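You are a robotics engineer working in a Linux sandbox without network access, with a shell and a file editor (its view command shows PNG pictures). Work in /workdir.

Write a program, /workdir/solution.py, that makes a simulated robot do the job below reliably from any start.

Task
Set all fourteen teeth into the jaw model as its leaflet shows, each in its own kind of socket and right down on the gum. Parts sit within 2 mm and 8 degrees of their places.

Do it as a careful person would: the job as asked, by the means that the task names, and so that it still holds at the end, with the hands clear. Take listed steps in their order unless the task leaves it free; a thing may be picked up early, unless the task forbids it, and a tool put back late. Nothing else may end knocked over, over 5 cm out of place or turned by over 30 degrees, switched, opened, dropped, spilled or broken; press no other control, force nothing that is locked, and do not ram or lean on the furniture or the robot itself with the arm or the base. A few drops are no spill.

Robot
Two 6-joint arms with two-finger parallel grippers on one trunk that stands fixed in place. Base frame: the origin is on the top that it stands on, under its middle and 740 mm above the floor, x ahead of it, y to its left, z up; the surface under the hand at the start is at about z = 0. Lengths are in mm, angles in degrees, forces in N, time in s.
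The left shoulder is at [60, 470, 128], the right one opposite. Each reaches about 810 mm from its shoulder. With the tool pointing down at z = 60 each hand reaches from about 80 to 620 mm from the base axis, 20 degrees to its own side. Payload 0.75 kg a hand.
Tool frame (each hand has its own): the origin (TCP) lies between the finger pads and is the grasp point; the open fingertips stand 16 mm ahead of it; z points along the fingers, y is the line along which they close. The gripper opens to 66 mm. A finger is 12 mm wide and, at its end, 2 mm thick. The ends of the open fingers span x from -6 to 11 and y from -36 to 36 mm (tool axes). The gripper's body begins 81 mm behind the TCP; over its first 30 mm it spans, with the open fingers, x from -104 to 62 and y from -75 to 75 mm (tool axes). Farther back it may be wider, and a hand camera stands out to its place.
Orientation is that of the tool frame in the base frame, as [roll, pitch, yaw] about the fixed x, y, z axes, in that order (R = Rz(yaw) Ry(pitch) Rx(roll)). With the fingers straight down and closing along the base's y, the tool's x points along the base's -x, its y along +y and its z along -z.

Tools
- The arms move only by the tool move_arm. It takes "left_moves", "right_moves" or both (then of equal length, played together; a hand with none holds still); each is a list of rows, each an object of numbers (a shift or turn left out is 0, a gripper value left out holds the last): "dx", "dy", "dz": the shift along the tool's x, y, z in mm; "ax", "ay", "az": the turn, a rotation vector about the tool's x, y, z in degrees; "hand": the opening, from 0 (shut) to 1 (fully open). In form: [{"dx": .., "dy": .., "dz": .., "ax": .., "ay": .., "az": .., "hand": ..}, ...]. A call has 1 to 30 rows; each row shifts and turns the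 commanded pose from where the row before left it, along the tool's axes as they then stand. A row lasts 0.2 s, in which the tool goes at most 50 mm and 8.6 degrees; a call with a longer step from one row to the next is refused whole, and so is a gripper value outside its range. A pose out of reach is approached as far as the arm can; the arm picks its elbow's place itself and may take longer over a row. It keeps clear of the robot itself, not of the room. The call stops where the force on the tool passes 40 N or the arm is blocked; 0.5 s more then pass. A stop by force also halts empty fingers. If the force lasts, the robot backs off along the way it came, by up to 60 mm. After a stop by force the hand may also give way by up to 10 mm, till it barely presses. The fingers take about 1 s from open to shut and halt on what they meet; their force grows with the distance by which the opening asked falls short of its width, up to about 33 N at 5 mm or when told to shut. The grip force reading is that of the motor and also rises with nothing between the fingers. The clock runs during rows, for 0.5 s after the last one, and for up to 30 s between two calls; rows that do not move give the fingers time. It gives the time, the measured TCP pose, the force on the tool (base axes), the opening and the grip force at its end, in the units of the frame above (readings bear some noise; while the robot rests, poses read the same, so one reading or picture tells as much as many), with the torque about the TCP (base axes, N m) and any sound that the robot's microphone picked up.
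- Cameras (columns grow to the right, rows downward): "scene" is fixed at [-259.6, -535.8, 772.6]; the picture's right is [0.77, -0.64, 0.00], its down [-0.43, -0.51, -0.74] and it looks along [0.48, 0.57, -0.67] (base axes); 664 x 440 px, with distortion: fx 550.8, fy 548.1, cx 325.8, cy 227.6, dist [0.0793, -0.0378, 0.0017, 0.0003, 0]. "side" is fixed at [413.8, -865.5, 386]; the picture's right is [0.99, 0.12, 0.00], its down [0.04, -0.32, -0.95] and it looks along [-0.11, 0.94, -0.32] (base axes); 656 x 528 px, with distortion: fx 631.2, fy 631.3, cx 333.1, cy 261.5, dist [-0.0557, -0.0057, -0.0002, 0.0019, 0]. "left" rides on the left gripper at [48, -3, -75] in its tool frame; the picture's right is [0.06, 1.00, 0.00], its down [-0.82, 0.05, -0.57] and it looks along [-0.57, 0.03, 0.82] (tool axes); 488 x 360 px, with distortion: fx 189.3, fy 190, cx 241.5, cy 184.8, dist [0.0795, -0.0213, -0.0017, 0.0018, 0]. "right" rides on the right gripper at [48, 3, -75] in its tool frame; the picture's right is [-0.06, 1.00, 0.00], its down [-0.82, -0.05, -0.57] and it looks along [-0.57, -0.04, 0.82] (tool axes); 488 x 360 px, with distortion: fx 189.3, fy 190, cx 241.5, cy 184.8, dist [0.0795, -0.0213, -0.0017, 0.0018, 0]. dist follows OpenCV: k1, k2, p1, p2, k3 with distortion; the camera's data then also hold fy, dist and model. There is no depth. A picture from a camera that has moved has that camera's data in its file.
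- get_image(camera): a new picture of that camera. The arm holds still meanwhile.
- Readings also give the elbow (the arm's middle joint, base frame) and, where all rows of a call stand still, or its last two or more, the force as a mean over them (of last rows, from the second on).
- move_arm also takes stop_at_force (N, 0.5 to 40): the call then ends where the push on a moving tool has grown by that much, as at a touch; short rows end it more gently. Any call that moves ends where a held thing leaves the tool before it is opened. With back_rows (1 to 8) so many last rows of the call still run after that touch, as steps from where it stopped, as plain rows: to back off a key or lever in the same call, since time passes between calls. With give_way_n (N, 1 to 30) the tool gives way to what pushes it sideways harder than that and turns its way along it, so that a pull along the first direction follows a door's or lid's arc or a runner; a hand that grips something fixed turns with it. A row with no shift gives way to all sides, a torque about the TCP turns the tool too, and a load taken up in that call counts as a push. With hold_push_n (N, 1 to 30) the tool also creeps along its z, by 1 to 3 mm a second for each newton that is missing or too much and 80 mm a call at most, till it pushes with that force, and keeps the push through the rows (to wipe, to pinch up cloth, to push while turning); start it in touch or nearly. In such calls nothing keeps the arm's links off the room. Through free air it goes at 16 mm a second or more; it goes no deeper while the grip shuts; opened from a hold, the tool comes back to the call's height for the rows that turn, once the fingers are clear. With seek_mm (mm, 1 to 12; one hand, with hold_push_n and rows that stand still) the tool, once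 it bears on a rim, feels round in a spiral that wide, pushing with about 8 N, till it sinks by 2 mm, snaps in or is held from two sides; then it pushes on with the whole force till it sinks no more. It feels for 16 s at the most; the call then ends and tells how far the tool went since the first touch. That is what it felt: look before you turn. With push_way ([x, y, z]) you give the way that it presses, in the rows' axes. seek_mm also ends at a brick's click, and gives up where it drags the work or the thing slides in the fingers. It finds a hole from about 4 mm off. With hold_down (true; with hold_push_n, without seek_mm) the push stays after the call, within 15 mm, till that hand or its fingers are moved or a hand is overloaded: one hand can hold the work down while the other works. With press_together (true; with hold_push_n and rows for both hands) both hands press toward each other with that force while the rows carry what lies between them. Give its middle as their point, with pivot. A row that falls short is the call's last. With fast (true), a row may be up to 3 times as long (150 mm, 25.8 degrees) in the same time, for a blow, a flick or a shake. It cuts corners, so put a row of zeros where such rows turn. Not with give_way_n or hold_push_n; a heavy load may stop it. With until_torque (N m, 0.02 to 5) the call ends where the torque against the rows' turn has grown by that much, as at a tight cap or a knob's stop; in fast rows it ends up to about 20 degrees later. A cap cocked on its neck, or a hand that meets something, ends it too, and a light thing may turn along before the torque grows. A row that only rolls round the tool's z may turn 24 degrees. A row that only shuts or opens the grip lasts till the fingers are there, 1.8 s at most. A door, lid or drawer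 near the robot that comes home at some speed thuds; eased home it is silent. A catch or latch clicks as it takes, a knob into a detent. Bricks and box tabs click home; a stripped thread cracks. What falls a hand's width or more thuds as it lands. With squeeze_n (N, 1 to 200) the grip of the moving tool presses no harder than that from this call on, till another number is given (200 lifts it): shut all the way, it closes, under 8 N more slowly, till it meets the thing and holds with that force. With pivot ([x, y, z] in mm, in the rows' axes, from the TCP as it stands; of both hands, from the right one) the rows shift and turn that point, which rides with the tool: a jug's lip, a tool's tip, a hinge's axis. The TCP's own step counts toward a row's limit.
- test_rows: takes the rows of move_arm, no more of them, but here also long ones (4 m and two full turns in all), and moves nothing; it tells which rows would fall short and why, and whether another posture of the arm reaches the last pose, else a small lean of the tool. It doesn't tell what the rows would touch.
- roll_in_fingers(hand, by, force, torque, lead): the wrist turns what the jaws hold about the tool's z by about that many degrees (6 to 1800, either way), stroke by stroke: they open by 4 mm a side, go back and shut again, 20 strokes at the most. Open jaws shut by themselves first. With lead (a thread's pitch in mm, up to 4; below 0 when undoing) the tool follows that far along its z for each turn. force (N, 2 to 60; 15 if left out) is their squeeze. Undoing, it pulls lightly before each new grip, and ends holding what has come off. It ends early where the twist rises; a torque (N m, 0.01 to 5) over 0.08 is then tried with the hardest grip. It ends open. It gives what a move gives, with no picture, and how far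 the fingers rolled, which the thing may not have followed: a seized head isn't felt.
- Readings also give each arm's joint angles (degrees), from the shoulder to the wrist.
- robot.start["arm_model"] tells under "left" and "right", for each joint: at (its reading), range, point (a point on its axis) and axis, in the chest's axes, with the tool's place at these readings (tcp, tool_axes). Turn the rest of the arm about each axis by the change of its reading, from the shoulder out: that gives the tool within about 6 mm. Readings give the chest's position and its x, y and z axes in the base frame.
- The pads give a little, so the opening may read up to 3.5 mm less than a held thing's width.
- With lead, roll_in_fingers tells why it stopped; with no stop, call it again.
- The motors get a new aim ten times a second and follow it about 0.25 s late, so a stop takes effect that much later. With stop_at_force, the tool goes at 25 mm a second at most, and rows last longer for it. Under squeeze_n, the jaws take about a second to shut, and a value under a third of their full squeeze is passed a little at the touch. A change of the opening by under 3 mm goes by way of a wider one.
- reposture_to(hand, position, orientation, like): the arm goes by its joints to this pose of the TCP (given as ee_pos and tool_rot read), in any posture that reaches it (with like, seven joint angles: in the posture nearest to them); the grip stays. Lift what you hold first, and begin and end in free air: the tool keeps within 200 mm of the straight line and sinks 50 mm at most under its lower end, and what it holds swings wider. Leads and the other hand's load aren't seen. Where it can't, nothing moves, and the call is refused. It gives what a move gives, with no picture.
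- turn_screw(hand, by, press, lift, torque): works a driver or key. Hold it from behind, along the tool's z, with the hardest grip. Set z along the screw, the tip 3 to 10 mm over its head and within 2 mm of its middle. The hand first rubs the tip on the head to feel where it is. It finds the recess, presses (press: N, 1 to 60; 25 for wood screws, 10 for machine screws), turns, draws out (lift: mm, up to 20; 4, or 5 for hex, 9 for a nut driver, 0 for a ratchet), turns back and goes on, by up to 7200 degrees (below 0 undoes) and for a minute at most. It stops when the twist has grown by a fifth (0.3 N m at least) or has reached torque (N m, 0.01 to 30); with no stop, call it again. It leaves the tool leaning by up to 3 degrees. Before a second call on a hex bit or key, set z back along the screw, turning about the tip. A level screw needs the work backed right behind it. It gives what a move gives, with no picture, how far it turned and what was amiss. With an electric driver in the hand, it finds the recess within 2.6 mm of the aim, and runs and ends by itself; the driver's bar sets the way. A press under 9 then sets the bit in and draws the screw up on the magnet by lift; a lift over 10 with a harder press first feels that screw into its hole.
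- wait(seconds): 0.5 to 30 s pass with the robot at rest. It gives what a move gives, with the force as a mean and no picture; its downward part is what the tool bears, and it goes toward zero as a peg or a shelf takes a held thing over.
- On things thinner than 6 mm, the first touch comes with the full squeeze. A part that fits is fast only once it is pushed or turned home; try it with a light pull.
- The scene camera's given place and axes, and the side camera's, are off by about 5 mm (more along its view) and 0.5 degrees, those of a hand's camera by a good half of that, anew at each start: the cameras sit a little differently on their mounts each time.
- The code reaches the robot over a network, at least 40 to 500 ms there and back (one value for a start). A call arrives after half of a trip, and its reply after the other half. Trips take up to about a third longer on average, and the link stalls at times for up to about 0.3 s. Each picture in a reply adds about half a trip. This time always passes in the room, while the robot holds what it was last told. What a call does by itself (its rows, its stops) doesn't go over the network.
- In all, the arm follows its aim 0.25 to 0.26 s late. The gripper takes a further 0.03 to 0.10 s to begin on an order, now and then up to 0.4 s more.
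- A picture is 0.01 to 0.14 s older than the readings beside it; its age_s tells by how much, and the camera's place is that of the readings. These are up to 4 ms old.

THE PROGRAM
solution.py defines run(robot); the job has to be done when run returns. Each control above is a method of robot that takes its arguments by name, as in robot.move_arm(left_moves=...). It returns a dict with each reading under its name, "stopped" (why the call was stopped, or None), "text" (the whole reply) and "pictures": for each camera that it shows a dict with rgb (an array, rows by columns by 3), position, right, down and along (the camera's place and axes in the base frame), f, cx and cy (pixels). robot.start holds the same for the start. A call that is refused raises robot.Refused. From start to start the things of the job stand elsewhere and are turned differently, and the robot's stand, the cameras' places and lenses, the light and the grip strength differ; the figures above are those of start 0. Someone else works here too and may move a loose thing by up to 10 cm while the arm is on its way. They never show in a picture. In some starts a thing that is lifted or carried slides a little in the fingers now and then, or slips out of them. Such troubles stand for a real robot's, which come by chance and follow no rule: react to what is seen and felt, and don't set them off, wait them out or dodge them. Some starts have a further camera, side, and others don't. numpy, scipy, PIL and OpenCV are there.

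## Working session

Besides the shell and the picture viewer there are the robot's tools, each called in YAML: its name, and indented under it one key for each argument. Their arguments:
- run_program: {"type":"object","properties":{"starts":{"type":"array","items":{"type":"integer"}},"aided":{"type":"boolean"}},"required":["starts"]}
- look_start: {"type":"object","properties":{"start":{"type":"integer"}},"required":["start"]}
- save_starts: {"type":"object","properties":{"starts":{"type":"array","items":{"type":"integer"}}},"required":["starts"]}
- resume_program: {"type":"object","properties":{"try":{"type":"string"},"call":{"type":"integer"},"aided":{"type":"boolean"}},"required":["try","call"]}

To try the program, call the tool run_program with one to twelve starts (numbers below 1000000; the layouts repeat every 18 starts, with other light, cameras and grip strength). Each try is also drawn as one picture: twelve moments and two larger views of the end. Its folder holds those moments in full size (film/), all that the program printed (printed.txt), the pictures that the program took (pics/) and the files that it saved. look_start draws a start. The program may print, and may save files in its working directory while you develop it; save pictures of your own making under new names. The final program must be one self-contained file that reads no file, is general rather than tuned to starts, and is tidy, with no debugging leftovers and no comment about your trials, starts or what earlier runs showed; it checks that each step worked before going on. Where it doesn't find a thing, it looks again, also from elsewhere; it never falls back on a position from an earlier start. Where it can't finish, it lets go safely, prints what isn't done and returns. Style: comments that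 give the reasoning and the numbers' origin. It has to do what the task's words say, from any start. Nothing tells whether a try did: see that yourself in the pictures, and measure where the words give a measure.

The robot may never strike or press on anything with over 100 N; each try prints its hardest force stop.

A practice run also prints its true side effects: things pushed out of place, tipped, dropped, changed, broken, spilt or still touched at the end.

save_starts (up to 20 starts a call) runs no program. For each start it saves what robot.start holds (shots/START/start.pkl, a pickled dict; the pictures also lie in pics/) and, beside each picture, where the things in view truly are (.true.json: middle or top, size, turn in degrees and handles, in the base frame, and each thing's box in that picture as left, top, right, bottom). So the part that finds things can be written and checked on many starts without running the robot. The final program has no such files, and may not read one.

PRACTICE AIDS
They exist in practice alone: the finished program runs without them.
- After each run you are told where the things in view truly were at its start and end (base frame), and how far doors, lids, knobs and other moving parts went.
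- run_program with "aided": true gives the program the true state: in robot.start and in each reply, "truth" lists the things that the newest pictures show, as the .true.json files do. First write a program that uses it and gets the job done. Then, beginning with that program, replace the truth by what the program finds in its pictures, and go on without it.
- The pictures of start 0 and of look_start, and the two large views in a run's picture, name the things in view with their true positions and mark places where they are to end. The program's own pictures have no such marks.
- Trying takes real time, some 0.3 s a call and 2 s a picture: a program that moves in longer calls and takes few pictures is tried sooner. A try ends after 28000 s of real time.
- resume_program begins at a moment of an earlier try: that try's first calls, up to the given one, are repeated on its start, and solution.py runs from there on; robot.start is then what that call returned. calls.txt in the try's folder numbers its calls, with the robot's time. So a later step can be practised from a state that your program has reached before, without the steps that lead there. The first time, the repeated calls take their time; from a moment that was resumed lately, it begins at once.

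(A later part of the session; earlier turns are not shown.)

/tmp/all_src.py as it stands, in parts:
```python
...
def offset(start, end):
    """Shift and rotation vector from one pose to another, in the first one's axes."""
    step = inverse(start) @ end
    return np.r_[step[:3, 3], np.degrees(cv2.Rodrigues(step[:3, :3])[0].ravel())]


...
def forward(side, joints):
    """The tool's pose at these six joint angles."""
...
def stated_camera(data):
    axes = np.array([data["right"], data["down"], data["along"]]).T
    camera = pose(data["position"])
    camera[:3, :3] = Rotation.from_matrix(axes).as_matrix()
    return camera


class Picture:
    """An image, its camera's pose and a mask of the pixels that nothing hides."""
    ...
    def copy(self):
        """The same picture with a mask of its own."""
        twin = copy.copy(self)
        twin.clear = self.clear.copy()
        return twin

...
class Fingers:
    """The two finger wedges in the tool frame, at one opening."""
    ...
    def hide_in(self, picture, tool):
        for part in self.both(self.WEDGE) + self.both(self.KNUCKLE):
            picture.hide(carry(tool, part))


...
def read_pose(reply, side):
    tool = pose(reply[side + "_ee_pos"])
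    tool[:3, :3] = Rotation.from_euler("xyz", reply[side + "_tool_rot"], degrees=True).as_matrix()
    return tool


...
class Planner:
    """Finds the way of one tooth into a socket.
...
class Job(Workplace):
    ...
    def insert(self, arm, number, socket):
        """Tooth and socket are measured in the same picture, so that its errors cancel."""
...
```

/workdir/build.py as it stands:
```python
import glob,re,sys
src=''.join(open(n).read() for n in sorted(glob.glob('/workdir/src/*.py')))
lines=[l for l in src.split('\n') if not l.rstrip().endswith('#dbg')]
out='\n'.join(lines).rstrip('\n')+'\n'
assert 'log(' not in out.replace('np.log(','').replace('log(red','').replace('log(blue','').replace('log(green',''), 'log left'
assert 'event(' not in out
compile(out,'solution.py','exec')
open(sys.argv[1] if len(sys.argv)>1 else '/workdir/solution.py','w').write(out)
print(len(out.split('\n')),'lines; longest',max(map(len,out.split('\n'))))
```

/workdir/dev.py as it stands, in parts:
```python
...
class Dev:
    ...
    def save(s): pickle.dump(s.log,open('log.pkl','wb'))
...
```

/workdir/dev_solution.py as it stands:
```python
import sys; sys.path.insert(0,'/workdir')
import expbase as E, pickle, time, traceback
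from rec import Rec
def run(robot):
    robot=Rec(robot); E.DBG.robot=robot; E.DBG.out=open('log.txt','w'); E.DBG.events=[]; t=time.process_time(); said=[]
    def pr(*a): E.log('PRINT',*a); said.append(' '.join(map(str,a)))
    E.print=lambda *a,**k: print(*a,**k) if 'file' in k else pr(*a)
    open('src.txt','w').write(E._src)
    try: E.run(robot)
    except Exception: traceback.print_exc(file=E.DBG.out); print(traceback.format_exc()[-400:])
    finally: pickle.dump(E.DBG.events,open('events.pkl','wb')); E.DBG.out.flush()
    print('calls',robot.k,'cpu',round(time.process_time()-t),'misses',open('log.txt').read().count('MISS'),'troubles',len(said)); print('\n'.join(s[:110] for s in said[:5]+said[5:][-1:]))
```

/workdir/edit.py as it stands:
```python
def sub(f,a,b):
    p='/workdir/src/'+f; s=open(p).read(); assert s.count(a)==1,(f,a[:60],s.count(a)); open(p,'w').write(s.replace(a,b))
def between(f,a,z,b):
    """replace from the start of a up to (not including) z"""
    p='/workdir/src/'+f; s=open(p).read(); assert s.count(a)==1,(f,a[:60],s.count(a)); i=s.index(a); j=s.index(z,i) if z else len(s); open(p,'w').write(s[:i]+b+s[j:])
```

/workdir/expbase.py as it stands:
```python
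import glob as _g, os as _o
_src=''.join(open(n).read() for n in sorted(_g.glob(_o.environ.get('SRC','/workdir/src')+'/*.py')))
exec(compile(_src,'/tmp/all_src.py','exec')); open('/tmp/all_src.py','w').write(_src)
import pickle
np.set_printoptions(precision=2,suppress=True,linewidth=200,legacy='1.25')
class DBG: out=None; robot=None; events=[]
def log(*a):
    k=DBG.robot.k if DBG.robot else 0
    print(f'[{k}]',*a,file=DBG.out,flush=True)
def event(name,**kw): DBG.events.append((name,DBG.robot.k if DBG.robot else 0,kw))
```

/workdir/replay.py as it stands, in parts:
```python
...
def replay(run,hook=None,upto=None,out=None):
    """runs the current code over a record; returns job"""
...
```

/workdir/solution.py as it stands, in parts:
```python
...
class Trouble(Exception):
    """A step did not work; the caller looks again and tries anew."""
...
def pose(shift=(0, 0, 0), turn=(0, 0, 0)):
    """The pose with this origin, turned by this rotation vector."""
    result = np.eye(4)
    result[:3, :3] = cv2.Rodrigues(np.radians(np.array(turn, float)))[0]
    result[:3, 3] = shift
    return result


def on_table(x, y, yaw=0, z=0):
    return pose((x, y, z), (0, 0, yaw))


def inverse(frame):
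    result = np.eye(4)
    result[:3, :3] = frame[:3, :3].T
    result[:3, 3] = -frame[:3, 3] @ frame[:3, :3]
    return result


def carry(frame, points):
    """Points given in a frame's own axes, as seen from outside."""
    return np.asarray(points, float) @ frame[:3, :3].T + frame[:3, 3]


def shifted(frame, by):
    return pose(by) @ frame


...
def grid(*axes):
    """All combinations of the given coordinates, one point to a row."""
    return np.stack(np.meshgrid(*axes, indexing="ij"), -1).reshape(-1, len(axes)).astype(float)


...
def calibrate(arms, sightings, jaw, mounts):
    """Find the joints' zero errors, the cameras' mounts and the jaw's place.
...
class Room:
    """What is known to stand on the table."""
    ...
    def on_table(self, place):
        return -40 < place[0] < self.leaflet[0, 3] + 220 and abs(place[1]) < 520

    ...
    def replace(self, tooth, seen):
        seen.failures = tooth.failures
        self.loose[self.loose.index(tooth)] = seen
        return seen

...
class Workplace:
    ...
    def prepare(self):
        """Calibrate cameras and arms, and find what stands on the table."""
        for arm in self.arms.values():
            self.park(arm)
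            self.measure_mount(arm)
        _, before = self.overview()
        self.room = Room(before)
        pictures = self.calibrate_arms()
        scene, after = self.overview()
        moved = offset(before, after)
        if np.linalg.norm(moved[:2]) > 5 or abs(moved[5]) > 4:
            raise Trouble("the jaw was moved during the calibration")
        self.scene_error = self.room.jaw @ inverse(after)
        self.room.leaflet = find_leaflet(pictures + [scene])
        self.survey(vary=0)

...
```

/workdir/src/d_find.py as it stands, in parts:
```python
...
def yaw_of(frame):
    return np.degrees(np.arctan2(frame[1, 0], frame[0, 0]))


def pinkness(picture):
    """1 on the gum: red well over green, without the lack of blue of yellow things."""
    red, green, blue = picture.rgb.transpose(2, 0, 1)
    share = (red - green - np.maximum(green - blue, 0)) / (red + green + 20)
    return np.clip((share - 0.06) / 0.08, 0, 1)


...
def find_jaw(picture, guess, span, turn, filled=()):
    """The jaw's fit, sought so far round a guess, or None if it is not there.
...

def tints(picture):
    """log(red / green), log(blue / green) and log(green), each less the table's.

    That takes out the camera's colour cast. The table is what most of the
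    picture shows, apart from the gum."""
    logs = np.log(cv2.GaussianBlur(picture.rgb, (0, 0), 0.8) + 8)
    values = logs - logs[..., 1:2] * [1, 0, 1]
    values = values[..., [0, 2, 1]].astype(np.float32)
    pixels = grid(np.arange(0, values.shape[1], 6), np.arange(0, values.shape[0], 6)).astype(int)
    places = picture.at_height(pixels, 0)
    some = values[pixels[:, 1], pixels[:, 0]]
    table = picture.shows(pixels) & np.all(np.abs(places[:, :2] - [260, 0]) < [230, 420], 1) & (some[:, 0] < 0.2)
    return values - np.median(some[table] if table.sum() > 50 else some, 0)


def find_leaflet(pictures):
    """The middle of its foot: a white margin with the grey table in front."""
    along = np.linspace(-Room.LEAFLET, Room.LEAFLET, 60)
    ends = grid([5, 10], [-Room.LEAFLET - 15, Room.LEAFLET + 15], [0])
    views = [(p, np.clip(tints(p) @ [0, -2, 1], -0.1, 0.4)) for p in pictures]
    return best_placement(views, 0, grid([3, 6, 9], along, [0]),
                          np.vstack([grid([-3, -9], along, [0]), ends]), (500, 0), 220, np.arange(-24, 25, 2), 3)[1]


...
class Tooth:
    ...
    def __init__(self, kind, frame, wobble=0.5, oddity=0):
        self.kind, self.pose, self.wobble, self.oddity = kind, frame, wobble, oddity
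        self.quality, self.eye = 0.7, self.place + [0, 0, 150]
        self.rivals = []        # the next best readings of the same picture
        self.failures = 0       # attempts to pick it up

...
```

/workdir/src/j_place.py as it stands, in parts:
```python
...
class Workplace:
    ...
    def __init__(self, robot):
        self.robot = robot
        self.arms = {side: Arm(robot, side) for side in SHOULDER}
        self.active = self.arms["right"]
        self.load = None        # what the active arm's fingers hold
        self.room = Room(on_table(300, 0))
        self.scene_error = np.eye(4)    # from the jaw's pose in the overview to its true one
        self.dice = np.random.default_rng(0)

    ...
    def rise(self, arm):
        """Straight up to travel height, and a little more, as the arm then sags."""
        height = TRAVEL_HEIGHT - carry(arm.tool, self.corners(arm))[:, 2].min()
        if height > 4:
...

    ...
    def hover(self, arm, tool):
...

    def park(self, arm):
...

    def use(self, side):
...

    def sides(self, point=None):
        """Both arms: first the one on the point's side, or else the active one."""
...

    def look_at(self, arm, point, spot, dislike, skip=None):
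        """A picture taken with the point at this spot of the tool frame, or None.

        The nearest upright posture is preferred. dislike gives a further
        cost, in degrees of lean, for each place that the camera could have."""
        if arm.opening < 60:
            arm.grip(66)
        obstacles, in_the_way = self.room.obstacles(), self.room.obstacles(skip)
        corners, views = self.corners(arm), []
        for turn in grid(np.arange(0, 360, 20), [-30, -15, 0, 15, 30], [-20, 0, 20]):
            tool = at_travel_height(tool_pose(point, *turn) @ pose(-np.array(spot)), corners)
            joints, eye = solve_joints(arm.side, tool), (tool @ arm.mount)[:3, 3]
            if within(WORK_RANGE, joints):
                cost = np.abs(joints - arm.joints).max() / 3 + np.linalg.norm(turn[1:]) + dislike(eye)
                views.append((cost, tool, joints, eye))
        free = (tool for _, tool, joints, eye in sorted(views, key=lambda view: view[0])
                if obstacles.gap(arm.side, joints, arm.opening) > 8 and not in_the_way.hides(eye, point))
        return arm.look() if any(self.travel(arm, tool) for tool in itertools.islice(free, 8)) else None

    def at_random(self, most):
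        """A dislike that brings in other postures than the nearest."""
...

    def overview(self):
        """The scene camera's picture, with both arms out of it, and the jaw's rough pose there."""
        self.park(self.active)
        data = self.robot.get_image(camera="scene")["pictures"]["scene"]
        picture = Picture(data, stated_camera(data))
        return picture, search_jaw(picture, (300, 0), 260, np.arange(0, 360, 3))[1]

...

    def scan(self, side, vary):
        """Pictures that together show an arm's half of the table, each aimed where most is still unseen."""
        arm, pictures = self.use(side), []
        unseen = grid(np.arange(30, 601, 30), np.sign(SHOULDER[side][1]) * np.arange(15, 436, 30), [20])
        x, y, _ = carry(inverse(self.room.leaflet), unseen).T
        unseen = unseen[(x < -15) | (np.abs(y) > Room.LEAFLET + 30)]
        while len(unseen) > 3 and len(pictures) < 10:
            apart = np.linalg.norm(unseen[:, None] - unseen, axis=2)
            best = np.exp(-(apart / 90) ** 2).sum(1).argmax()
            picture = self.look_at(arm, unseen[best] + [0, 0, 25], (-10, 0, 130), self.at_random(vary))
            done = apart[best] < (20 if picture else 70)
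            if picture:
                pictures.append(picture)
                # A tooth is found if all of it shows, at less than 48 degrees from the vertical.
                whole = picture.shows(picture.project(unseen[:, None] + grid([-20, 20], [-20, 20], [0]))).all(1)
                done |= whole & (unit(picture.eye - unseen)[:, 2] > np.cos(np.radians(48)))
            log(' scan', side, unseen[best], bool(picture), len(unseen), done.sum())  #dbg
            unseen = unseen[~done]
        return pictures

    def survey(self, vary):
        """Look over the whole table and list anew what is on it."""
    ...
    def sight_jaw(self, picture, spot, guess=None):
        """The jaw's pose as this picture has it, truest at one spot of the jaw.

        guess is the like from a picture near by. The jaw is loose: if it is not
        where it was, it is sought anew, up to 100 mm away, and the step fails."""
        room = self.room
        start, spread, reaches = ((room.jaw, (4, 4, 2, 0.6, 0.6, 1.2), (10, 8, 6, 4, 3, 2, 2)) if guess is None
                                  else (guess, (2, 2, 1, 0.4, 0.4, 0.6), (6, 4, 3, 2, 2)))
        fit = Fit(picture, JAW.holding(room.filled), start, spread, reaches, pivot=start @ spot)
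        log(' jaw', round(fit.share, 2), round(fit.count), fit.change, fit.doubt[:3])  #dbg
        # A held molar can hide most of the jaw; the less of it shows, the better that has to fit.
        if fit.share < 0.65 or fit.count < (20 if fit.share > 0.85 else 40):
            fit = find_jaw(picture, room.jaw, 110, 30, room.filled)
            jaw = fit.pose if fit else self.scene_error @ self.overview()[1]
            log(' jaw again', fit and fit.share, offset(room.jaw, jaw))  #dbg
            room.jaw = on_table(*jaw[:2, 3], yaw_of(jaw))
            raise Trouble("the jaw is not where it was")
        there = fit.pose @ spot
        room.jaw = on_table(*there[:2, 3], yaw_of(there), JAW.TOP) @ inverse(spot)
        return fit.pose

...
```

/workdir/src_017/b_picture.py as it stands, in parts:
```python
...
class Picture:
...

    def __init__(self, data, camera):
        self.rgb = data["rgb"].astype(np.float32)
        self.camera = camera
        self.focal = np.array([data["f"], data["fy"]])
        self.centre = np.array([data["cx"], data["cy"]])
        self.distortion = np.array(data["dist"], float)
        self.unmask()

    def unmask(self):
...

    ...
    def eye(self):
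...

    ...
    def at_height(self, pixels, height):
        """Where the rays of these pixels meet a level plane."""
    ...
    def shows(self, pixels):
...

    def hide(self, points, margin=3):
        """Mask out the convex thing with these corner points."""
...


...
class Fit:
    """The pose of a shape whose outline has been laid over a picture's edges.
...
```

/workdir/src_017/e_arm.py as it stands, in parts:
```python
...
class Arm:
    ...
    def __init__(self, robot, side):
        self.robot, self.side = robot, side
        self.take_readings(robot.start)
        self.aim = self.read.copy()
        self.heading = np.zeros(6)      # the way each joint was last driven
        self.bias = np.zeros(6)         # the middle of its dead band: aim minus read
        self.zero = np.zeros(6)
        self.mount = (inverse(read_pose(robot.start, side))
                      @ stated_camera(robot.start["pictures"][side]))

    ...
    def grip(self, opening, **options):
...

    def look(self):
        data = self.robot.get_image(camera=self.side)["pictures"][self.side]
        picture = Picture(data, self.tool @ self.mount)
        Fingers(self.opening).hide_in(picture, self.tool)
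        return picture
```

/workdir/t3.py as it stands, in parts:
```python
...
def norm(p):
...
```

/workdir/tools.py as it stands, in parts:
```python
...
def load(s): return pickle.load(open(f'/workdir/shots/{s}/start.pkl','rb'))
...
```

```bash
cd /workdir; python - <<'EOF'
from PIL import Image, ImageDraw
import glob,os
ks=[k for k in sorted(int(os.path.basename(d)) for d in glob.glob('shots/*')) if k>=100]
W=Image.new('RGB',(8*200,10*148))
for i,k in enumerate(ks):
    for j,s in enumerate(('left','right')):
        im=Image.open(f'shots/{k}/pics/000_{s}.png').resize((200,148),Image.LANCZOS); ImageDraw.Draw(im).text((2,2),f'{k}{s[0]}',fill=(255,255,0))
        n=2*i+j; W.paste(im,(200*(n%8),148*(n//8)))
W.save('v/sheet.png')
EOF
cat data.py | head -40; cat replay.py; cat rec.py
```

```text
import sys; sys.path.insert(0,'/workdir')
from expbase import *
import glob,tools
def pic(d):
    if d is None: return None
    p=Picture.__new__(Picture); p.__dict__.update(d); p.rgb=p.rgb.astype(np.float32); p.clear=p.clear.copy(); return p
def sets(pat='01[23]'):
    for f in sorted(glob.glob(f'/workdir/runs/{pat}*/data.pkl')):
        D=pickle.load(open(f,'rb')); D['survey']=[pic(d) for d in D['survey']]; D['close']=[(t,pic(d)) for t,d in D['close']]; D['name']=f.split('/')[-2]; yield D
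import sys,glob; sys.path.insert(0,'/workdir')
import expbase as E, rec, os
from expbase import *
def replay(run,hook=None,upto=None,out=None):
    """runs the current code over a record; returns job"""
    run=glob.glob(f'/workdir/runs/{run}')[0]
    robot=rec.Rec(None,run+'/rec.pkl',out=None); E.DBG.robot=robot; E.DBG.out=out or open(os.devnull,'w'); E.DBG.events=[]
    if upto: robot.old=robot.old[:upto+1]
    job=E.Job(robot)
    if hook: hook(job,robot)
    try: job.work()
    except rec.End as e: pass
    return job,robot
import pickle, numpy as np, cv2
def _pack(r):
    if not isinstance(r,dict) or not r.get('pictures'): return r
    return {**r,'pictures':{c:{**p,'rgb':cv2.imencode('.png',p['rgb'],[cv2.IMWRITE_PNG_COMPRESSION,1])[1]} for c,p in r['pictures'].items()}}
def unpack(r):
    if not isinstance(r,dict) or not r.get('pictures'): return r
    return {**r,'pictures':{c:{**p,'rgb':cv2.imdecode(p['rgb'],cv2.IMREAD_COLOR) if p['rgb'].ndim<3 else p['rgb']} for c,p in r['pictures'].items()}}
def read(path):
    out=[]
    with open(path,'rb') as f:
        while True:
            try: out.append(pickle.load(f))
            except Exception: return out
class End(BaseException): pass
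class Rec:
    """records every call; can replay the first n of an earlier record"""
    def __init__(s,robot,replay=None,n=10**9,out='rec.pkl'):
        s.r=robot; s.old=read(replay) if replay else None; s.n=n; s.k=0; s.f=open(out,'wb') if out else None
        s.start=unpack(s.old[0][2]) if replay else robot.start; s.put('start',{},s.start)
        s.Refused=robot.Refused if robot else type('Refused',(Exception,),{})
    def put(s,name,kw,r):
        s.last=r
        if isinstance(r,dict) and 'truth' in r: s.truth=r['truth']
        if s.f: pickle.dump((name,kw,_pack(r)),s.f); s.f.flush()
    def __getattr__(s,name):
        if name.startswith('_') or name=='truth': raise AttributeError(name)
        def call(**kw):
            s.k+=1; k=s.k
            if s.old and k<=s.n:
                if k>=len(s.old): raise End('end of record')
                if s.old[k][0]!=name: raise End(f'replay diverged at {k}: {s.old[k][0]} vs {name}')
                r=unpack(s.old[k][2])
            else:
                try: r=getattr(s.r,name)(**kw)
                except s.Refused as e: r=('refused',str(e))
            s.put(name,kw,r)
            if isinstance(r,tuple): raise s.Refused(r[1])
            return r
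        return call
```

View /workdir/v/sheet.png

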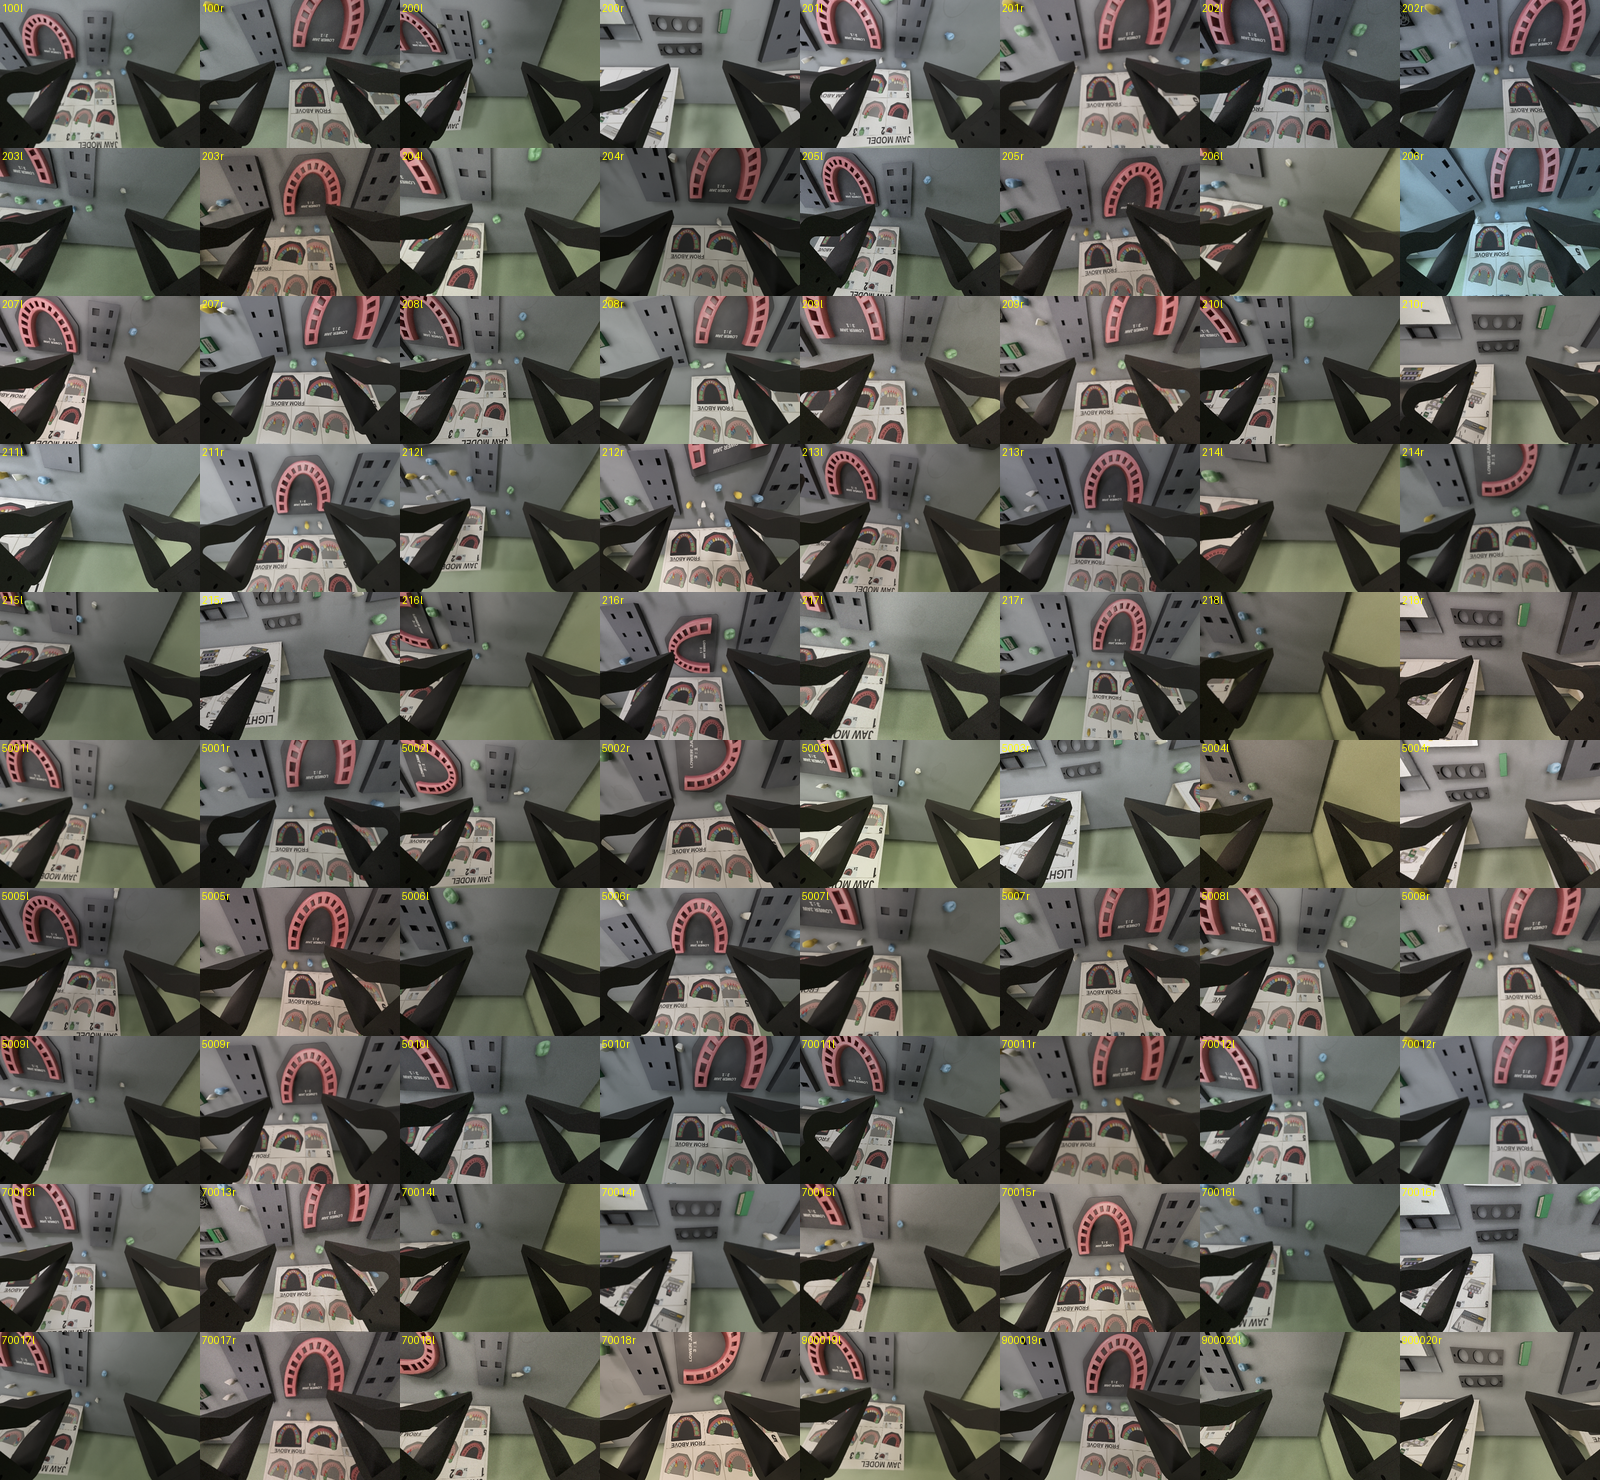

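```bash
cd /workdir; cat > t22.py <<'EOF'
from expbase import *
import glob,os,json
ks=sorted(int(os.path.basename(d)) for d in glob.glob('shots/*'))
class R: pass
rows=[]
for k in ks:
    s=pickle.load(open(f'shots/{k}/start.pkl','rb'))
    for side in ('left','right'):
        d=s['pictures'][side]; p=Picture(d,stated_camera(d)); Fingers(66).hide_in(p,read_pose(s,side))
        logs=np.log(cv2.GaussianBlur(p.rgb,(0,0),0.8)+8); v=(logs-logs[...,1:2]*[1,0,1])[...,[0,2,1]]
        tab=(v-tints(p))[0,0]
        gum=(tints(p)[...,0]>0.35)&(tints(p)[...,1]>-0.15)&(p.clear>0)
        pk=pinkness(p)
        rows.append((tab[0],k,side,tab[1],np.exp(tab[2])-8,gum.sum(),pk[gum].mean() if gum.sum()>200 else np.nan,(pk>0.5)[(tints(p)[...,0]<0.08)&(p.clear>0)].mean()))
rows.sort()
for r in rows[:8]+rows[-8:]: print(r[1:3],np.array([r[0],*r[3:]]))
a=np.array([[r[0],r[3],r[4]] for r in rows]); print(np.percentile(a,[0,5,50,95,100],axis=0))
EOF
python t22.py
```

```text
(206, 'right') [  -0.2     0.1   117.84 8345.      0.74    0.  ]
(4, 'right') [   -0.09     0.09   111.   10390.       1.       0.  ]
(202, 'left') [   -0.07     0.06    83.58 11254.       1.       0.  ]
(10, 'right') [  -0.07    0.05  106.06 9426.      1.      0.  ]
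(202, 'right') [   -0.06     0.07    98.68 11821.       1.       0.  ]
(5010, 'right') [   -0.05     0.03    88.44 10997.       1.       0.  ]
(203, 'left') [  -0.05    0.    104.42 3645.      1.      0.  ]
(16, 'left') [  -0.05    0.02  112.53 6293.      1.      0.  ]
(203, 'right') [   0.04   -0.06   88.83 9264.      1.      0.  ]
(70017, 'right') [   0.05   -0.01  103.41 9266.      1.      0.  ]
(218, 'right') [  0.05  -0.03 103.5    0.      nan   0.  ]
(5, 'right') [  0.05  -0.07 116.31   0.      nan   0.  ]
(5004, 'left') [  0.06  -0.09 110.92   0.      nan   0.  ]
(12, 'right') [  0.06  -0.04 134.23   4.      nan   0.  ]
(70018, 'right') [   0.06   -0.07  112.85 5975.      1.      0.  ]
(5005, 'right') [   0.07   -0.01   94.28 9919.      1.      0.  ]
[[ -0.2   -0.09  73.81]
 [ -0.05  -0.06  86.42]
 [ -0.    -0.   105.8 ]
 [  0.05   0.05 127.94]
 [  0.07   0.1  150.8 ]]
```

```bash
cd /workdir; cat > t23.py <<'EOF'
from replay import *
import sys
class Stop(BaseException): pass
fl=E.find_leaflet; cal=E.calibrate
for run in sorted(glob.glob('runs/016_start*')):
    name=run.split('/')[-1]; st={'n':0}
    def cal2(arms,s,jaw,m):
        j=cal(arms,s,jaw,m); st['res']=np.array([offset(forward(a.side,r+a.zero)@a.mount,j@c) for a,r,c in s]); return j
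    def fl2(p):
        st['n']+=1; r=fl(p)
        if st['n']==1:
            r2=fl(p[:-1]); print(name,'with',r[:2,3],yaw_of(r),'without',r2[:2,3],yaw_of(r2),'res',np.sort(np.linalg.norm(st['res'][:,:3],axis=1))[-3:],end=' ')
        else: print('survey',r[:2,3],yaw_of(r)); raise Stop
        return r
    E.find_leaflet=fl2; E.calibrate=cal2
    try: replay(name,upto=140)
    except Stop: pass
EOF
SRC=/workdir/src_016 python t23.py
```

```text
016_start11 with [527. -15.] 0.0 without [527. -15.] 0.0 res [1.16 1.9  1.9 ] survey [524. -18.] 0.0
016_start12 with [497.  -3.] 0.0 without [500.   0.] 2.0 res [1.03 1.07 1.2 ] survey [497.  18.] 2.0
016_start13 with [683. -69.] 4.0 without [527.   3.] 2.0 res [0.76 1.03 1.17] survey [521.  -9.] 2.0
016_start14 with [491.  27.] 4.0 without [500.  36.] 2.0 res [1.43 1.63 2.26] survey [497.  33.] 2.0
016_start15 with [524.  36.] 0.0 without [524.  30.] 0.0 res [0.96 0.99 1.  ] survey [521.  30.] -2.0
016_start16 with [518.  27.] 0.0 without [515.  24.] 0.0 res [1.09 1.48 1.56] survey [515.  27.] 0.0
016_start17 with [461.  21.] 4.0 without [461.  33.] 4.0 res [1.06 1.12 1.13] survey [455.  39.] 2.0
016_start6 with [518.  48.] 2.0 without [518.  33.] 2.0 res [1.2  1.36 1.41] survey [518.  18.] 2.0
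016_start8 with [563. 138.] 0.0 without [512.   9.] -2.0 res [0.96 1.03 1.21] survey [506.  24.] -2.0
```

```bash
cd /workdir; cat edit.py; cat > e1.py <<'EOF'
from edit import *
J='src/j_place.py'
sub(J,"""        self.room = Room(on_table(300, 0))
        self.scene_error = np.eye(4)    # from the jaw's pose in the overview to its true one
""","""        self.room = Room(on_table(300, 0))      # the search begins mid-way between the arms
""")
sub(J,"""        if arm.opening < 60:
            arm.grip(66)
        obstacles, in_the_way""","""        if arm.opening < 60 and not self.load:
            arm.grip(66)
        obstacles, in_the_way""")
between(J,"    def overview(self):","    def scan(self, side, vary):",'''    def tune_camera(self, arm):
        """The camera's white balance, and its true pose on the hand from where it sees the fingers.

        They are black and show against the table, but not against every part of it."""
        arm.gains = arm.gains * grey_gains(arm.look())
        for shift in ((0, 0, 0), (-60, 0, 0), (40, 0, 30)):
            if any(shift):
                self.hover(arm, shifted(arm.tool, shift))
            picture = arm.look()
            picture.unmask()
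            fit = Fit(picture, Fingers(arm.opening), arm.tool, (4, 4, 4, 0.35, 0.35, 0.35),
                      (20, 20, 12, 8, 4, 2, 2), pivot=picture.camera)
            log('mount', fit.share, arm.gains)  #dbg
            if fit.share > 0.7:
                arm.mount = inverse(fit.pose) @ picture.camera
                return

    def seek_jaw(self):
        """Look for the jaw from high up: where it was taken to be, then farther and farther off."""
        arm, room = self.active, self.room
        self.rise(arm)
        for spread in range(0, 200, 25):
            point = room.jaw[:3, 3] + [*self.dice.uniform(-spread, spread, 2), 45]
            picture = self.look_at(arm, point, (-90, 0, 140), self.at_random(spread))
            if picture and self.load:
                picture.hide(carry(arm.tool @ self.load.held, self.load.kind.solid))
            fit = picture and find_jaw(picture, on_table(*point[:2]), 200, 180, room.filled)
            log(' seek jaw', point, bool(picture), fit and (round(fit.share, 2), round(fit.count), offset(room.jaw, fit.pose)))  #dbg
            if fit:
                room.jaw = on_table(*fit.pose[:2, 3], yaw_of(fit.pose))
                return
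        raise Trouble("the jaw is not to be found")

    def calibrate_arms(self):
        """Each arm looks at the jaw from six postures. Returns the pictures.

        One arm looks both first and last, so that it shows if the jaw is moved meanwhile."""
        mounts = {arm: arm.mount for arm in self.arms.values()}
        sightings, pictures = [], []
        first, second = self.sides()
        for side in np.repeat([first, second, second, first], 3):
            arm = self.use(side)
            for _ in range(5):
                spot = self.dice.uniform((-40, -35, 75), (15, 35, 140))
                picture = self.look_at(arm, self.room.jaw[:3, 3] + [0, 0, 45], spot, self.at_random(300))
                fit = picture and find_jaw(picture, self.room.jaw, 60, 15)
                log(side, fit and (round(fit.share, 2), round(fit.count), offset(self.room.jaw, fit.pose)))  #dbg
                if fit:
                    break
            else:
                raise Trouble(f"the {side} camera hardly sees the jaw")
            sightings.append((arm, arm.read, inverse(fit.pose) @ picture.camera))
            pictures.append(picture)
            self.room.jaw = calibrate(list(mounts), sightings, self.room.jaw, mounts)
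        misses = []
        for picture, (arm, read, camera) in zip(pictures, sightings):
            picture.camera = self.room.jaw @ camera
            misses.append(np.linalg.norm(picture.eye - (forward(arm.side, read + arm.zero) @ arm.mount)[:3, 3]))
        log('misses', np.sort(misses))  #dbg
        # Sound sightings agree to about 2 mm.
        if sum(miss > 4.5 for miss in misses) > 1:
            raise Trouble("the sightings of the jaw do not agree")
        return pictures

    def prepare(self):
        """Calibrate cameras and arms, and find what stands on the table."""
        for side in self.sides():
            self.park(self.arms[side])
            self.tune_camera(self.arms[side])
        self.seek_jaw()
        self.room = Room(self.room.jaw)
        self.room.leaflet = find_leaflet(self.calibrate_arms())
        log('leaflet', self.room.leaflet[:2, 3], yaw_of(self.room.leaflet))  #dbg
        self.survey(vary=0)

''')
sub(J,"""        where it was, it is sought anew, up to 100 mm away, and the step fails.""","""        where it was, it is sought anew and the step fails.""")
between(J,"            fit = find_jaw(picture, room.jaw, 110, 30, room.filled)","            raise Trouble(\"the jaw is not where it was\")","""            self.seek_jaw()
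""")
E_='src/e_arm.py'
sub(E_,"""        self.zero = np.zeros(6)
""","""        self.zero = np.zeros(6)
        self.gains = np.ones(3)         # of its camera's red, green and blue
""")
sub(E_,"picture = Picture(data, self.tool @ self.mount)","picture = Picture(data, self.tool @ self.mount, self.gains)")
B='src/b_picture.py'
sub(B,"""    def __init__(self, data, camera):
        self.rgb = data["rgb"].astype(np.float32)""","""    def __init__(self, data, camera, gains):
        self.rgb = (data["rgb"] * gains).astype(np.float32)""")
D='src/d_find.py'
between(D,"def tints(picture):","def find_leaflet(pictures):",'''def table_colour(picture):
    """The table is what most of the picture shows, apart from the gum."""
    height, width = picture.clear.shape
    pixels = grid(np.arange(0, width, 6), np.arange(0, height, 6)).astype(int)
    colours = cv2.blur(picture.rgb, (3, 3))[pixels[:, 1], pixels[:, 0]] + 8
    table = (picture.shows(pixels) & (colours[:, 0] < 1.22 * colours[:, 1])
             & np.all(np.abs(picture.at_height(pixels, 0)[:, :2] - [260, 0]) < [230, 420], 1))
    return np.median(log_colours(colours[table] if table.sum() > 50 else colours), 0)


def log_colours(rgb):
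    """log(red / green), log(blue / green) and log(green)."""
    logs = np.log(rgb)
    return (logs - logs[..., 1:2] * np.float32([1, 0, 1]))[..., [0, 2, 1]]


def grey_gains(picture):
    """The factors for red, green and blue that make the table grey."""
    red, blue, _ = table_colour(picture)
    return np.exp([-red, 0, -blue])


def tints(picture):
    """Log colours less the table's, which takes out the light. Adding 8 tames the noise of dark pixels."""
    return log_colours(cv2.GaussianBlur(picture.rgb, (0, 0), 0.8) + 8) - table_colour(picture)


''')
EOF
PYTHONPATH=/workdir python e1.py && python build.py /tmp/sol.py && grep -n "measure_mount\|overview\|scene" src/*.py; cp dev_solution.py solution.py
```

```text
def sub(f,a,b):
    p='/workdir/src/'+f; s=open(p).read(); assert s.count(a)==1,(f,a[:60],s.count(a)); open(p,'w').write(s.replace(a,b))
def between(f,a,z,b):
    """replace from the start of a up to (not including) z"""
    p='/workdir/src/'+f; s=open(p).read(); assert s.count(a)==1,(f,a[:60],s.count(a)); i=s.index(a); j=s.index(z,i) if z else len(s); open(p,'w').write(s[:i]+b+s[j:])Traceback (most recent call last):
  File "/workdir/e1.py", line 3, in <module>
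    sub(J,"""        self.room = Room(on_table(300, 0))
    ~~~^^^^^^^^^^^^^^^^^^^^^^^^^^^^^^^^^^^^^^^^^^^^^^^^
            self.scene_error = np.eye(4)    # from the jaw's pose in the overview to its true one
            ^^^^^^^^^^^^^^^^^^^^^^^^^^^^^^^^^^^^^^^^^^^^^^^^^^^^^^^^^^^^^^^^^^^^^^^^^^^^^^^^^^^^^
    ""","""        self.room = Room(on_table(300, 0))      # the search begins mid-way between the arms
    ^^^^^^^^^^^^^^^^^^^^^^^^^^^^^^^^^^^^^^^^^^^^^^^^^^^^^^^^^^^^^^^^^^^^^^^^^^^^^^^^^^^^^^^^^^^^^^^^^^^
    """)
    ^^^^
  File "/workdir/edit.py", line 2, in sub
    p='/workdir/src/'+f; s=open(p).read(); assert s.count(a)==1,(f,a[:60],s.count(a)); open(p,'w').write(s.replace(a,b))
                           ~~~~^^^
FileNotFoundError: [Errno 2] No such file or directory: '/workdir/src/src/j_place.py'
```

```bash
cd /workdir; sed -i "s#'src/#'#" e1.py; python - <<'EOF'
s=open('/workdir/e1.py').read()
s=s.replace("""        for side in self.sides():
            self.park(self.arms[side])
            self.tune_camera(self.arms[side])
""","""        for arm in self.arms.values():
            self.park(arm)
            self.tune_camera(arm)
""")
open('/workdir/e1.py','w').write(s)
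EOF
PYTHONPATH=/workdir python e1.py && python build.py /tmp/sol.py; grep -n "measure_mount\|overview\|scene" src/*.py; cp dev_solution.py solution.py
cat > t24.py <<'EOF'
from expbase import *
import glob,os,json,time
ks=sorted(int(os.path.basename(d)) for d in glob.glob('shots/*'))
for k in ks:
    s=pickle.load(open(f'shots/{k}/start.pkl','rb'))
    tr=json.load(open(f'shots/{k}/pics/000_scene.true.json'))
    side='right'
    d=s['pictures'][side]; p=Picture(d,stated_camera(d),np.ones(3)); Fingers(66).hide_in(p,read_pose(s,side))
    g=grey_gains(p); p=Picture(d,stated_camera(d),g); Fingers(66).hide_in(p,read_pose(s,side))
    t=time.time(); f=find_jaw(p,on_table(300,0),200,180)
    if k==0: print(str(tr)[:300])
    j=[x for x in (tr['things'] if isinstance(tr,dict) else tr) if 'jaw model' in str(x.get('name',x))]
    print(k,g,np.round(s['right_ee_pos'][1]),f and (round(f.share,2),round(f.count),f.pose[:3,3].round(),round(yaw_of(f.pose))),j and (j[0].get('middle'),j[0].get('turn')),round(time.time()-t,1))
EOF
python t24.py
```

```text
1994 lines; longest 120
{'time_s': 0.0, 'things': [{'name': 'jaw model base', 'centre': [352.0, -56.0, 19.0], 'size': [208.0, 180.0, 37.0], 'yaw': -2.0, 'tilt': 0, 'foot_top_z': [0.0, 37.0], 'box': [341, 224, 447, 299]}, {'name': 'incisor tooth', 'centre': [275.0, -385.0, 23.0], 'size': [16.0, 17.0, 45.0], 'yaw': -174.0, '
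0 [1.03 1.   0.96] 5.0 (0.93, 333, array([359., -42.,  -6.]), 0) (None, None) 0.3
1 [1.04 1.   0.99] -11.0 (0.93, 358, array([294.,  39.,  -2.]), -94) (None, None) 0.3
2 [1.02 1.   0.98] -470.0 None (None, None) 0.3
3 [1.01 1.   1.  ] -133.0 (0.97, 256, array([293.,   9.,   0.]), -89) (None, None) 0.3
4 [1.09 1.   0.92] -155.0 (0.96, 302, array([294., -17.,   0.]), -90) (None, None) 0.3
5 [0.95 1.   1.07] -470.0 None (None, None) 0.2
6 [1.   1.   0.98] -44.0 (0.97, 356, array([314.,   8.,  -2.]), -95) (None, None) 0.3
7 [1.02 1.   0.95] -8.0 (0.97, 371, array([323.,  90., -10.]), -90) (None, None) 0.3
8 [1.   1.   0.97] -10.0 (0.86, 335, array([302.,  16.,  -2.]), -87) (None, None) 0.3
9 [1.   1.   0.98] -114.0 (0.96, 249, array([300.,  28.,  -2.]), -88) (None, None) 0.3
10 [1.07 1.   0.95] -80.0 (0.95, 245, array([308.,  24.,   4.]), -97) (None, None) 0.2
11 [1.01 1.   0.97] -100.0 None (None, None) 0.2
12 [0.94 1.   1.04] -469.0 None (None, None) 0.2
13 [1.   1.   0.98] -59.0 (0.92, 263, array([314.,  -3.,  -5.]), -91) (None, None) 0.3
14 [1.01 1.   1.01] -3.0 None (None, None) 0.2
15 [0.97 1.   1.01] -18.0 (0.92, 352, array([298.,  20.,   6.]), -90) (None, None) 0.2
16 [1.01 1.   0.99] -78.0 (0.97, 246, array([294., -18., -11.]), 173) (None, None) 0.2
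17 [1.01 1.   1.01] -470.0 None (None, None) 0.2
100 [1.04 1.   1.  ] -53.0 (0.92, 234, array([310.,  26.,  -1.]), -97) (None, None) 0.2
200 [1.02 1.   1.  ] -470.0 None (None, None) 0.2
201 [0.99 1.   0.99] -86.0 (0.94, 232, array([299.,   5.,  -2.]), -89) (None, None) 0.2
202 [1.06 1.   0.93] -144.0 (0.97, 298, array([299., -12.,   4.]), -90) (None, None) 0.2
203 [0.96 1.   1.06] -20.0 (0.88, 329, array([306.,  14.,   1.]), -90) (None, None) 0.2
204 [1.03 1.   1.01] -53.0 (0.9, 248, array([314.,  14.,   9.]), -95) (None, None) 0.2
205 [0.98 1.   0.99] -20.0 (0.96, 373, array([318.,  87.,  -7.]), -90) (None, None) 0.2
206 [1.23 1.   0.91] -50.0 (0.91, 224, array([304.,  14.,  -1.]), -87) (None, None) 0.2
207 [1.02 1.   0.98] -87.0 (0.96, 225, array([297.,  24.,  -2.]), -88) (None, None) 0.2
208 [1.02 1.   1.01] -64.0 (0.94, 239, array([309.,  24.,   3.]), -97) (None, None) 0.2
209 [0.96 1.   1.01] -107.0 None (None, None) 0.2
210 [0.99 1.   1.02] -469.0 None (None, None) 0.2
211 [1.02 1.   0.99] -11.0 (0.94, 358, array([316.,  -5.,  -3.]), -91) (None, None) 0.2
212 [0.99 1.   1.  ] 6.0 None (None, None) 0.2
213 [1.01 1.   0.96] -19.0 (0.93, 356, array([297.,  21.,   3.]), -90) (None, None) 0.2
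214 [1.02 1.   1.01] -30.0 (0.96, 239, array([299., -12.,  -2.]), 173) (None, None) 0.2
215 [1.01 1.   1.01] -470.0 None (None, None) 0.2
216 [0.99 1.   0.98] -8.0 (0.97, 365, array([352., -41.,  -1.]), 0) (None, None) 0.3
217 [1.01 1.   0.99] -31.0 (0.95, 377, array([295.,  38.,   2.]), -95) (None, None) 0.3
218 [0.95 1.   1.03] -470.0 None (None, None) 0.2
5001 [1.02 1.   0.99] -28.0 (0.87, 201, array([303.,  26.,  -1.]), -90) (None, None) 0.2
5002 [0.98 1.   1.02] -39.0 (0.97, 232, array([293., -14.,  -7.]), 174) (None, None) 0.2
5003 [1.03 1.   1.01] -470.0 None (None, None) 0.2
5004 [0.97 1.   1.02] -470.0 None (None, None) 0.2
5005 [0.93 1.   1.01] -18.0 (0.92, 355, array([294.,  37.,   2.]), -95) (None, None) 0.3
5006 [1.   1.   0.99] 8.0 (0.93, 358, array([302.,   6.,   1.]), -93) (None, None) 0.2
5007 [0.98 1.   1.02] -88.0 (0.95, 233, array([298.,   3.,  -4.]), -89) (None, None) 0.2
5008 [0.98 1.   1.02] -124.0 (0.94, 234, array([291., -15.,   9.]), -90) (None, None) 0.2
5009 [0.98 1.   1.01] -14.0 (0.86, 325, array([308.,  11.,  -1.]), -90) (None, None) 0.2
5010 [1.05 1.   0.97] -68.0 (0.93, 267, array([313.,  15.,   7.]), -95) (None, None) 0.2
70011 [0.99 1.   1.03] -53.0 (0.94, 226, array([304.,  20.,   2.]), -88) (None, None) 0.2
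70012 [1.03 1.   0.96] -65.0 (0.94, 239, array([308.,  19.,   5.]), -96) (None, None) 0.2
70013 [0.96 1.   1.01] -102.0 None (None, None) 0.2
70014 [1.02 1.   1.  ] -469.0 None (None, None) 0.2
70015 [0.96 1.   1.04] -18.0 (0.88, 328, array([318.,  -6.,   3.]), -91) (None, None) 0.2
70016 [1.03 1.   0.99] -470.0 None (None, None) 0.2
70017 [0.95 1.   1.01] -17.0 (0.9, 345, array([296.,  22.,   7.]), -90) (None, None) 0.2
70018 [0.94 1.   1.08] -39.0 (0.96, 235, array([296., -17.,  -2.]), 174) (None, None) 0.2
900019 [0.98 1.   1.01] -10.0 (0.92, 358, array([290.,  40.,   3.]), -95) (None, None) 0.2
900020 [0.97 1.   1.07] -470.0 None (None, None) 0.2
```

```bash
cd /workdir; for r in 23 27 31; do echo "== $r"; grep -n "PRINT" runs/017_start$r/log.txt | sed 's/\[[-0-9. ]*\] mm//' | awk '{$1=""; print}' | sed 's/at \[.*\]//' | sort | uniq -c | sort -rn | head -6; grep -n "DROP" runs/017_start$r/log.txt; done; grep -n "no grip" runs/017_start23/log.txt | head -4; cat show.py
```

```text
== 23
     92  PRINT Trying again: no grip fits the molar .
      1  PRINT Trying again: the molar has slipped out of the fingers.
      1  PRINT Not done: a molar is not set.
62:[113] DROP molar [319.28  81.52 118.23]
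== 27
     37  PRINT Trying again: no grip fits the molar .
     25  PRINT Trying again: the fingers came down off the molar.
     18  PRINT Trying again: the fingers missed the molar.
      1  PRINT Trying again: the right arm stopped: out of reach.
      1  PRINT Trying again: the premolar has slipped out of the fingers.
      1  PRINT Trying again: the molar has slipped out of the fingers.
63:[109] DROP molar [ 412.93 -106.3   112.88]
140:[213] DROP premolar [240.32  17.42 112.24]
486:[613] DROP canine [251.77  56.27 116.33]
== 31
     60  PRINT Trying again: the premolar  is unclear.
      8  PRINT Trying again: the fingers came down off the premolar.
      7  PRINT Trying again: no grip fits the premolar .
      3  PRINT Trying again: the premolar has slipped out of the fingers.
      1  PRINT Trying again: the premolar is not where it was seen.
      1  PRINT Trying again: the premolar  is gone.
125:[206] DROP premolar [278.46 -50.86 119.  ]
173:[279] DROP premolar [281.22 -50.1  117.53]
238:[362] DROP premolar [292.27 -54.57 117.06]
536:[700] DROP canine [189.04  16.02 118.26]
114:[174] PRINT Trying again: no grip fits the molar at [341. -26.  30.].
119:[178] PRINT Trying again: no grip fits the molar at [342. -27.  29.].
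124:[182] PRINT Trying again: no grip fits the molar at [342. -27.  29.].
129:[186] PRINT Trying again: no grip fits the molar at [341. -27.  29.].
import sys,rec,tools,cv2,numpy as np,glob
run=glob.glob(f'/workdir/runs/{sys.argv[1]}')[0]; R=rec.read(run+'/rec.pkl'); ims=[]
crop=None; z=1
for a in sys.argv[2:]:
    if a=='c': crop=(slice(130,330),slice(150,340)); z=2.5; continue
    k=int(a); r=rec.unpack(R[k][2]); im=list(r['pictures'].values())[0]['rgb']
    if crop: im=cv2.resize(im[crop],None,fx=z,fy=z,interpolation=cv2.INTER_CUBIC)
    im=im.copy(); cv2.putText(im,a,(5,15),0,.5,(255,255,0),1); ims.append(im)
tools.save('show',tools.grid(ims,3 if len(ims)>4 else 2 if len(ims)==4 else len(ims)))
```

```bash
cd /workdir; cat > mkstuck.py <<'EOF'
from replay import *
out={}
for name,upto in (('017_start23',190),('017_start27',1000),('017_start31',1000)):
    states=[]
    P=E.Planner.__init__
    def init(self,room,tooth,*a,**k):
        states.append((E.DBG.robot.k,room.jaw.copy(),room.leaflet.copy(),[r.copy() for r in room.racks],set(room.filled),[(t.kind.name,t.pose.copy(),t is tooth,t.failures,t.quality) for t in room.loose]))
        P(self,room,tooth,*a,**k)
    E.Planner.__init__=init
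    replay(name,upto=upto); E.Planner.__init__=P
    states=[s for s in states if any(t[2] and t[3]>1 for t in s[5])]
    out[name]=states
    for s in states[:30:2]:
        t=[t for t in s[5] if t[2]][0]; print(name,s[0],t[0],t[3],round(t[4],2),t[1][:3,3],t[1][:3,2],t[1][2,:2])
pickle.dump(out,open('stuck.pkl','wb'))
EOF
SRC=/workdir/src_017 timeout 570 python mkstuck.py; python - <<'EOF'
import sys; sys.path.insert(0,'/workdir')
import rec,numpy as np
for n,k,pat in (('23',180,'molar tooth'),('27',330,'molar tooth'),('31',520,'premolar tooth')):
    R=rec.read(f'/workdir/runs/017_start{n}/rec.pkl')
    for kk in range(k,k+12):
        r=R[kk][2]
        if isinstance(r,dict) and r.get('truth'):
            T=r['truth']; T=T['things'] if isinstance(T,dict) else T
            print(n,kk,[(t['name'][:8],t['centre'],t['yaw'],t['tilt']) for t in T if t['tilt']>20 or 'jaw' in t['name'] or 'rack' in t['name']]); break
EOF
```

```text
23 180 [('jaw mode', [303.0, 10.0, 19.0], -90.0, 0), ('molar to', [346.0, -26.0, 29.0], 66.0, 71), ('tooth ra', [310.0, -190.0, 11.0], -90.0, 0)]
27 330 [('jaw mode', [303.0, 22.0, 19.0], -90.0, 0), ('premolar', [292.0, 39.0, 25.0], 148.0, 80), ('molar to', [413.0, 18.0, 13.0], -22.0, 71)]
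31 520 [('jaw mode', [304.0, 5.0, 19.0], -87.0, 0), ('canine t', [484.0, 37.0, 10.0], -76.0, 91), ('premolar', [343.0, -109.0, 11.0], 112.0, 82), ('tooth ra', [324.0, -173.0, 11.0], -91.0, 0)]
```

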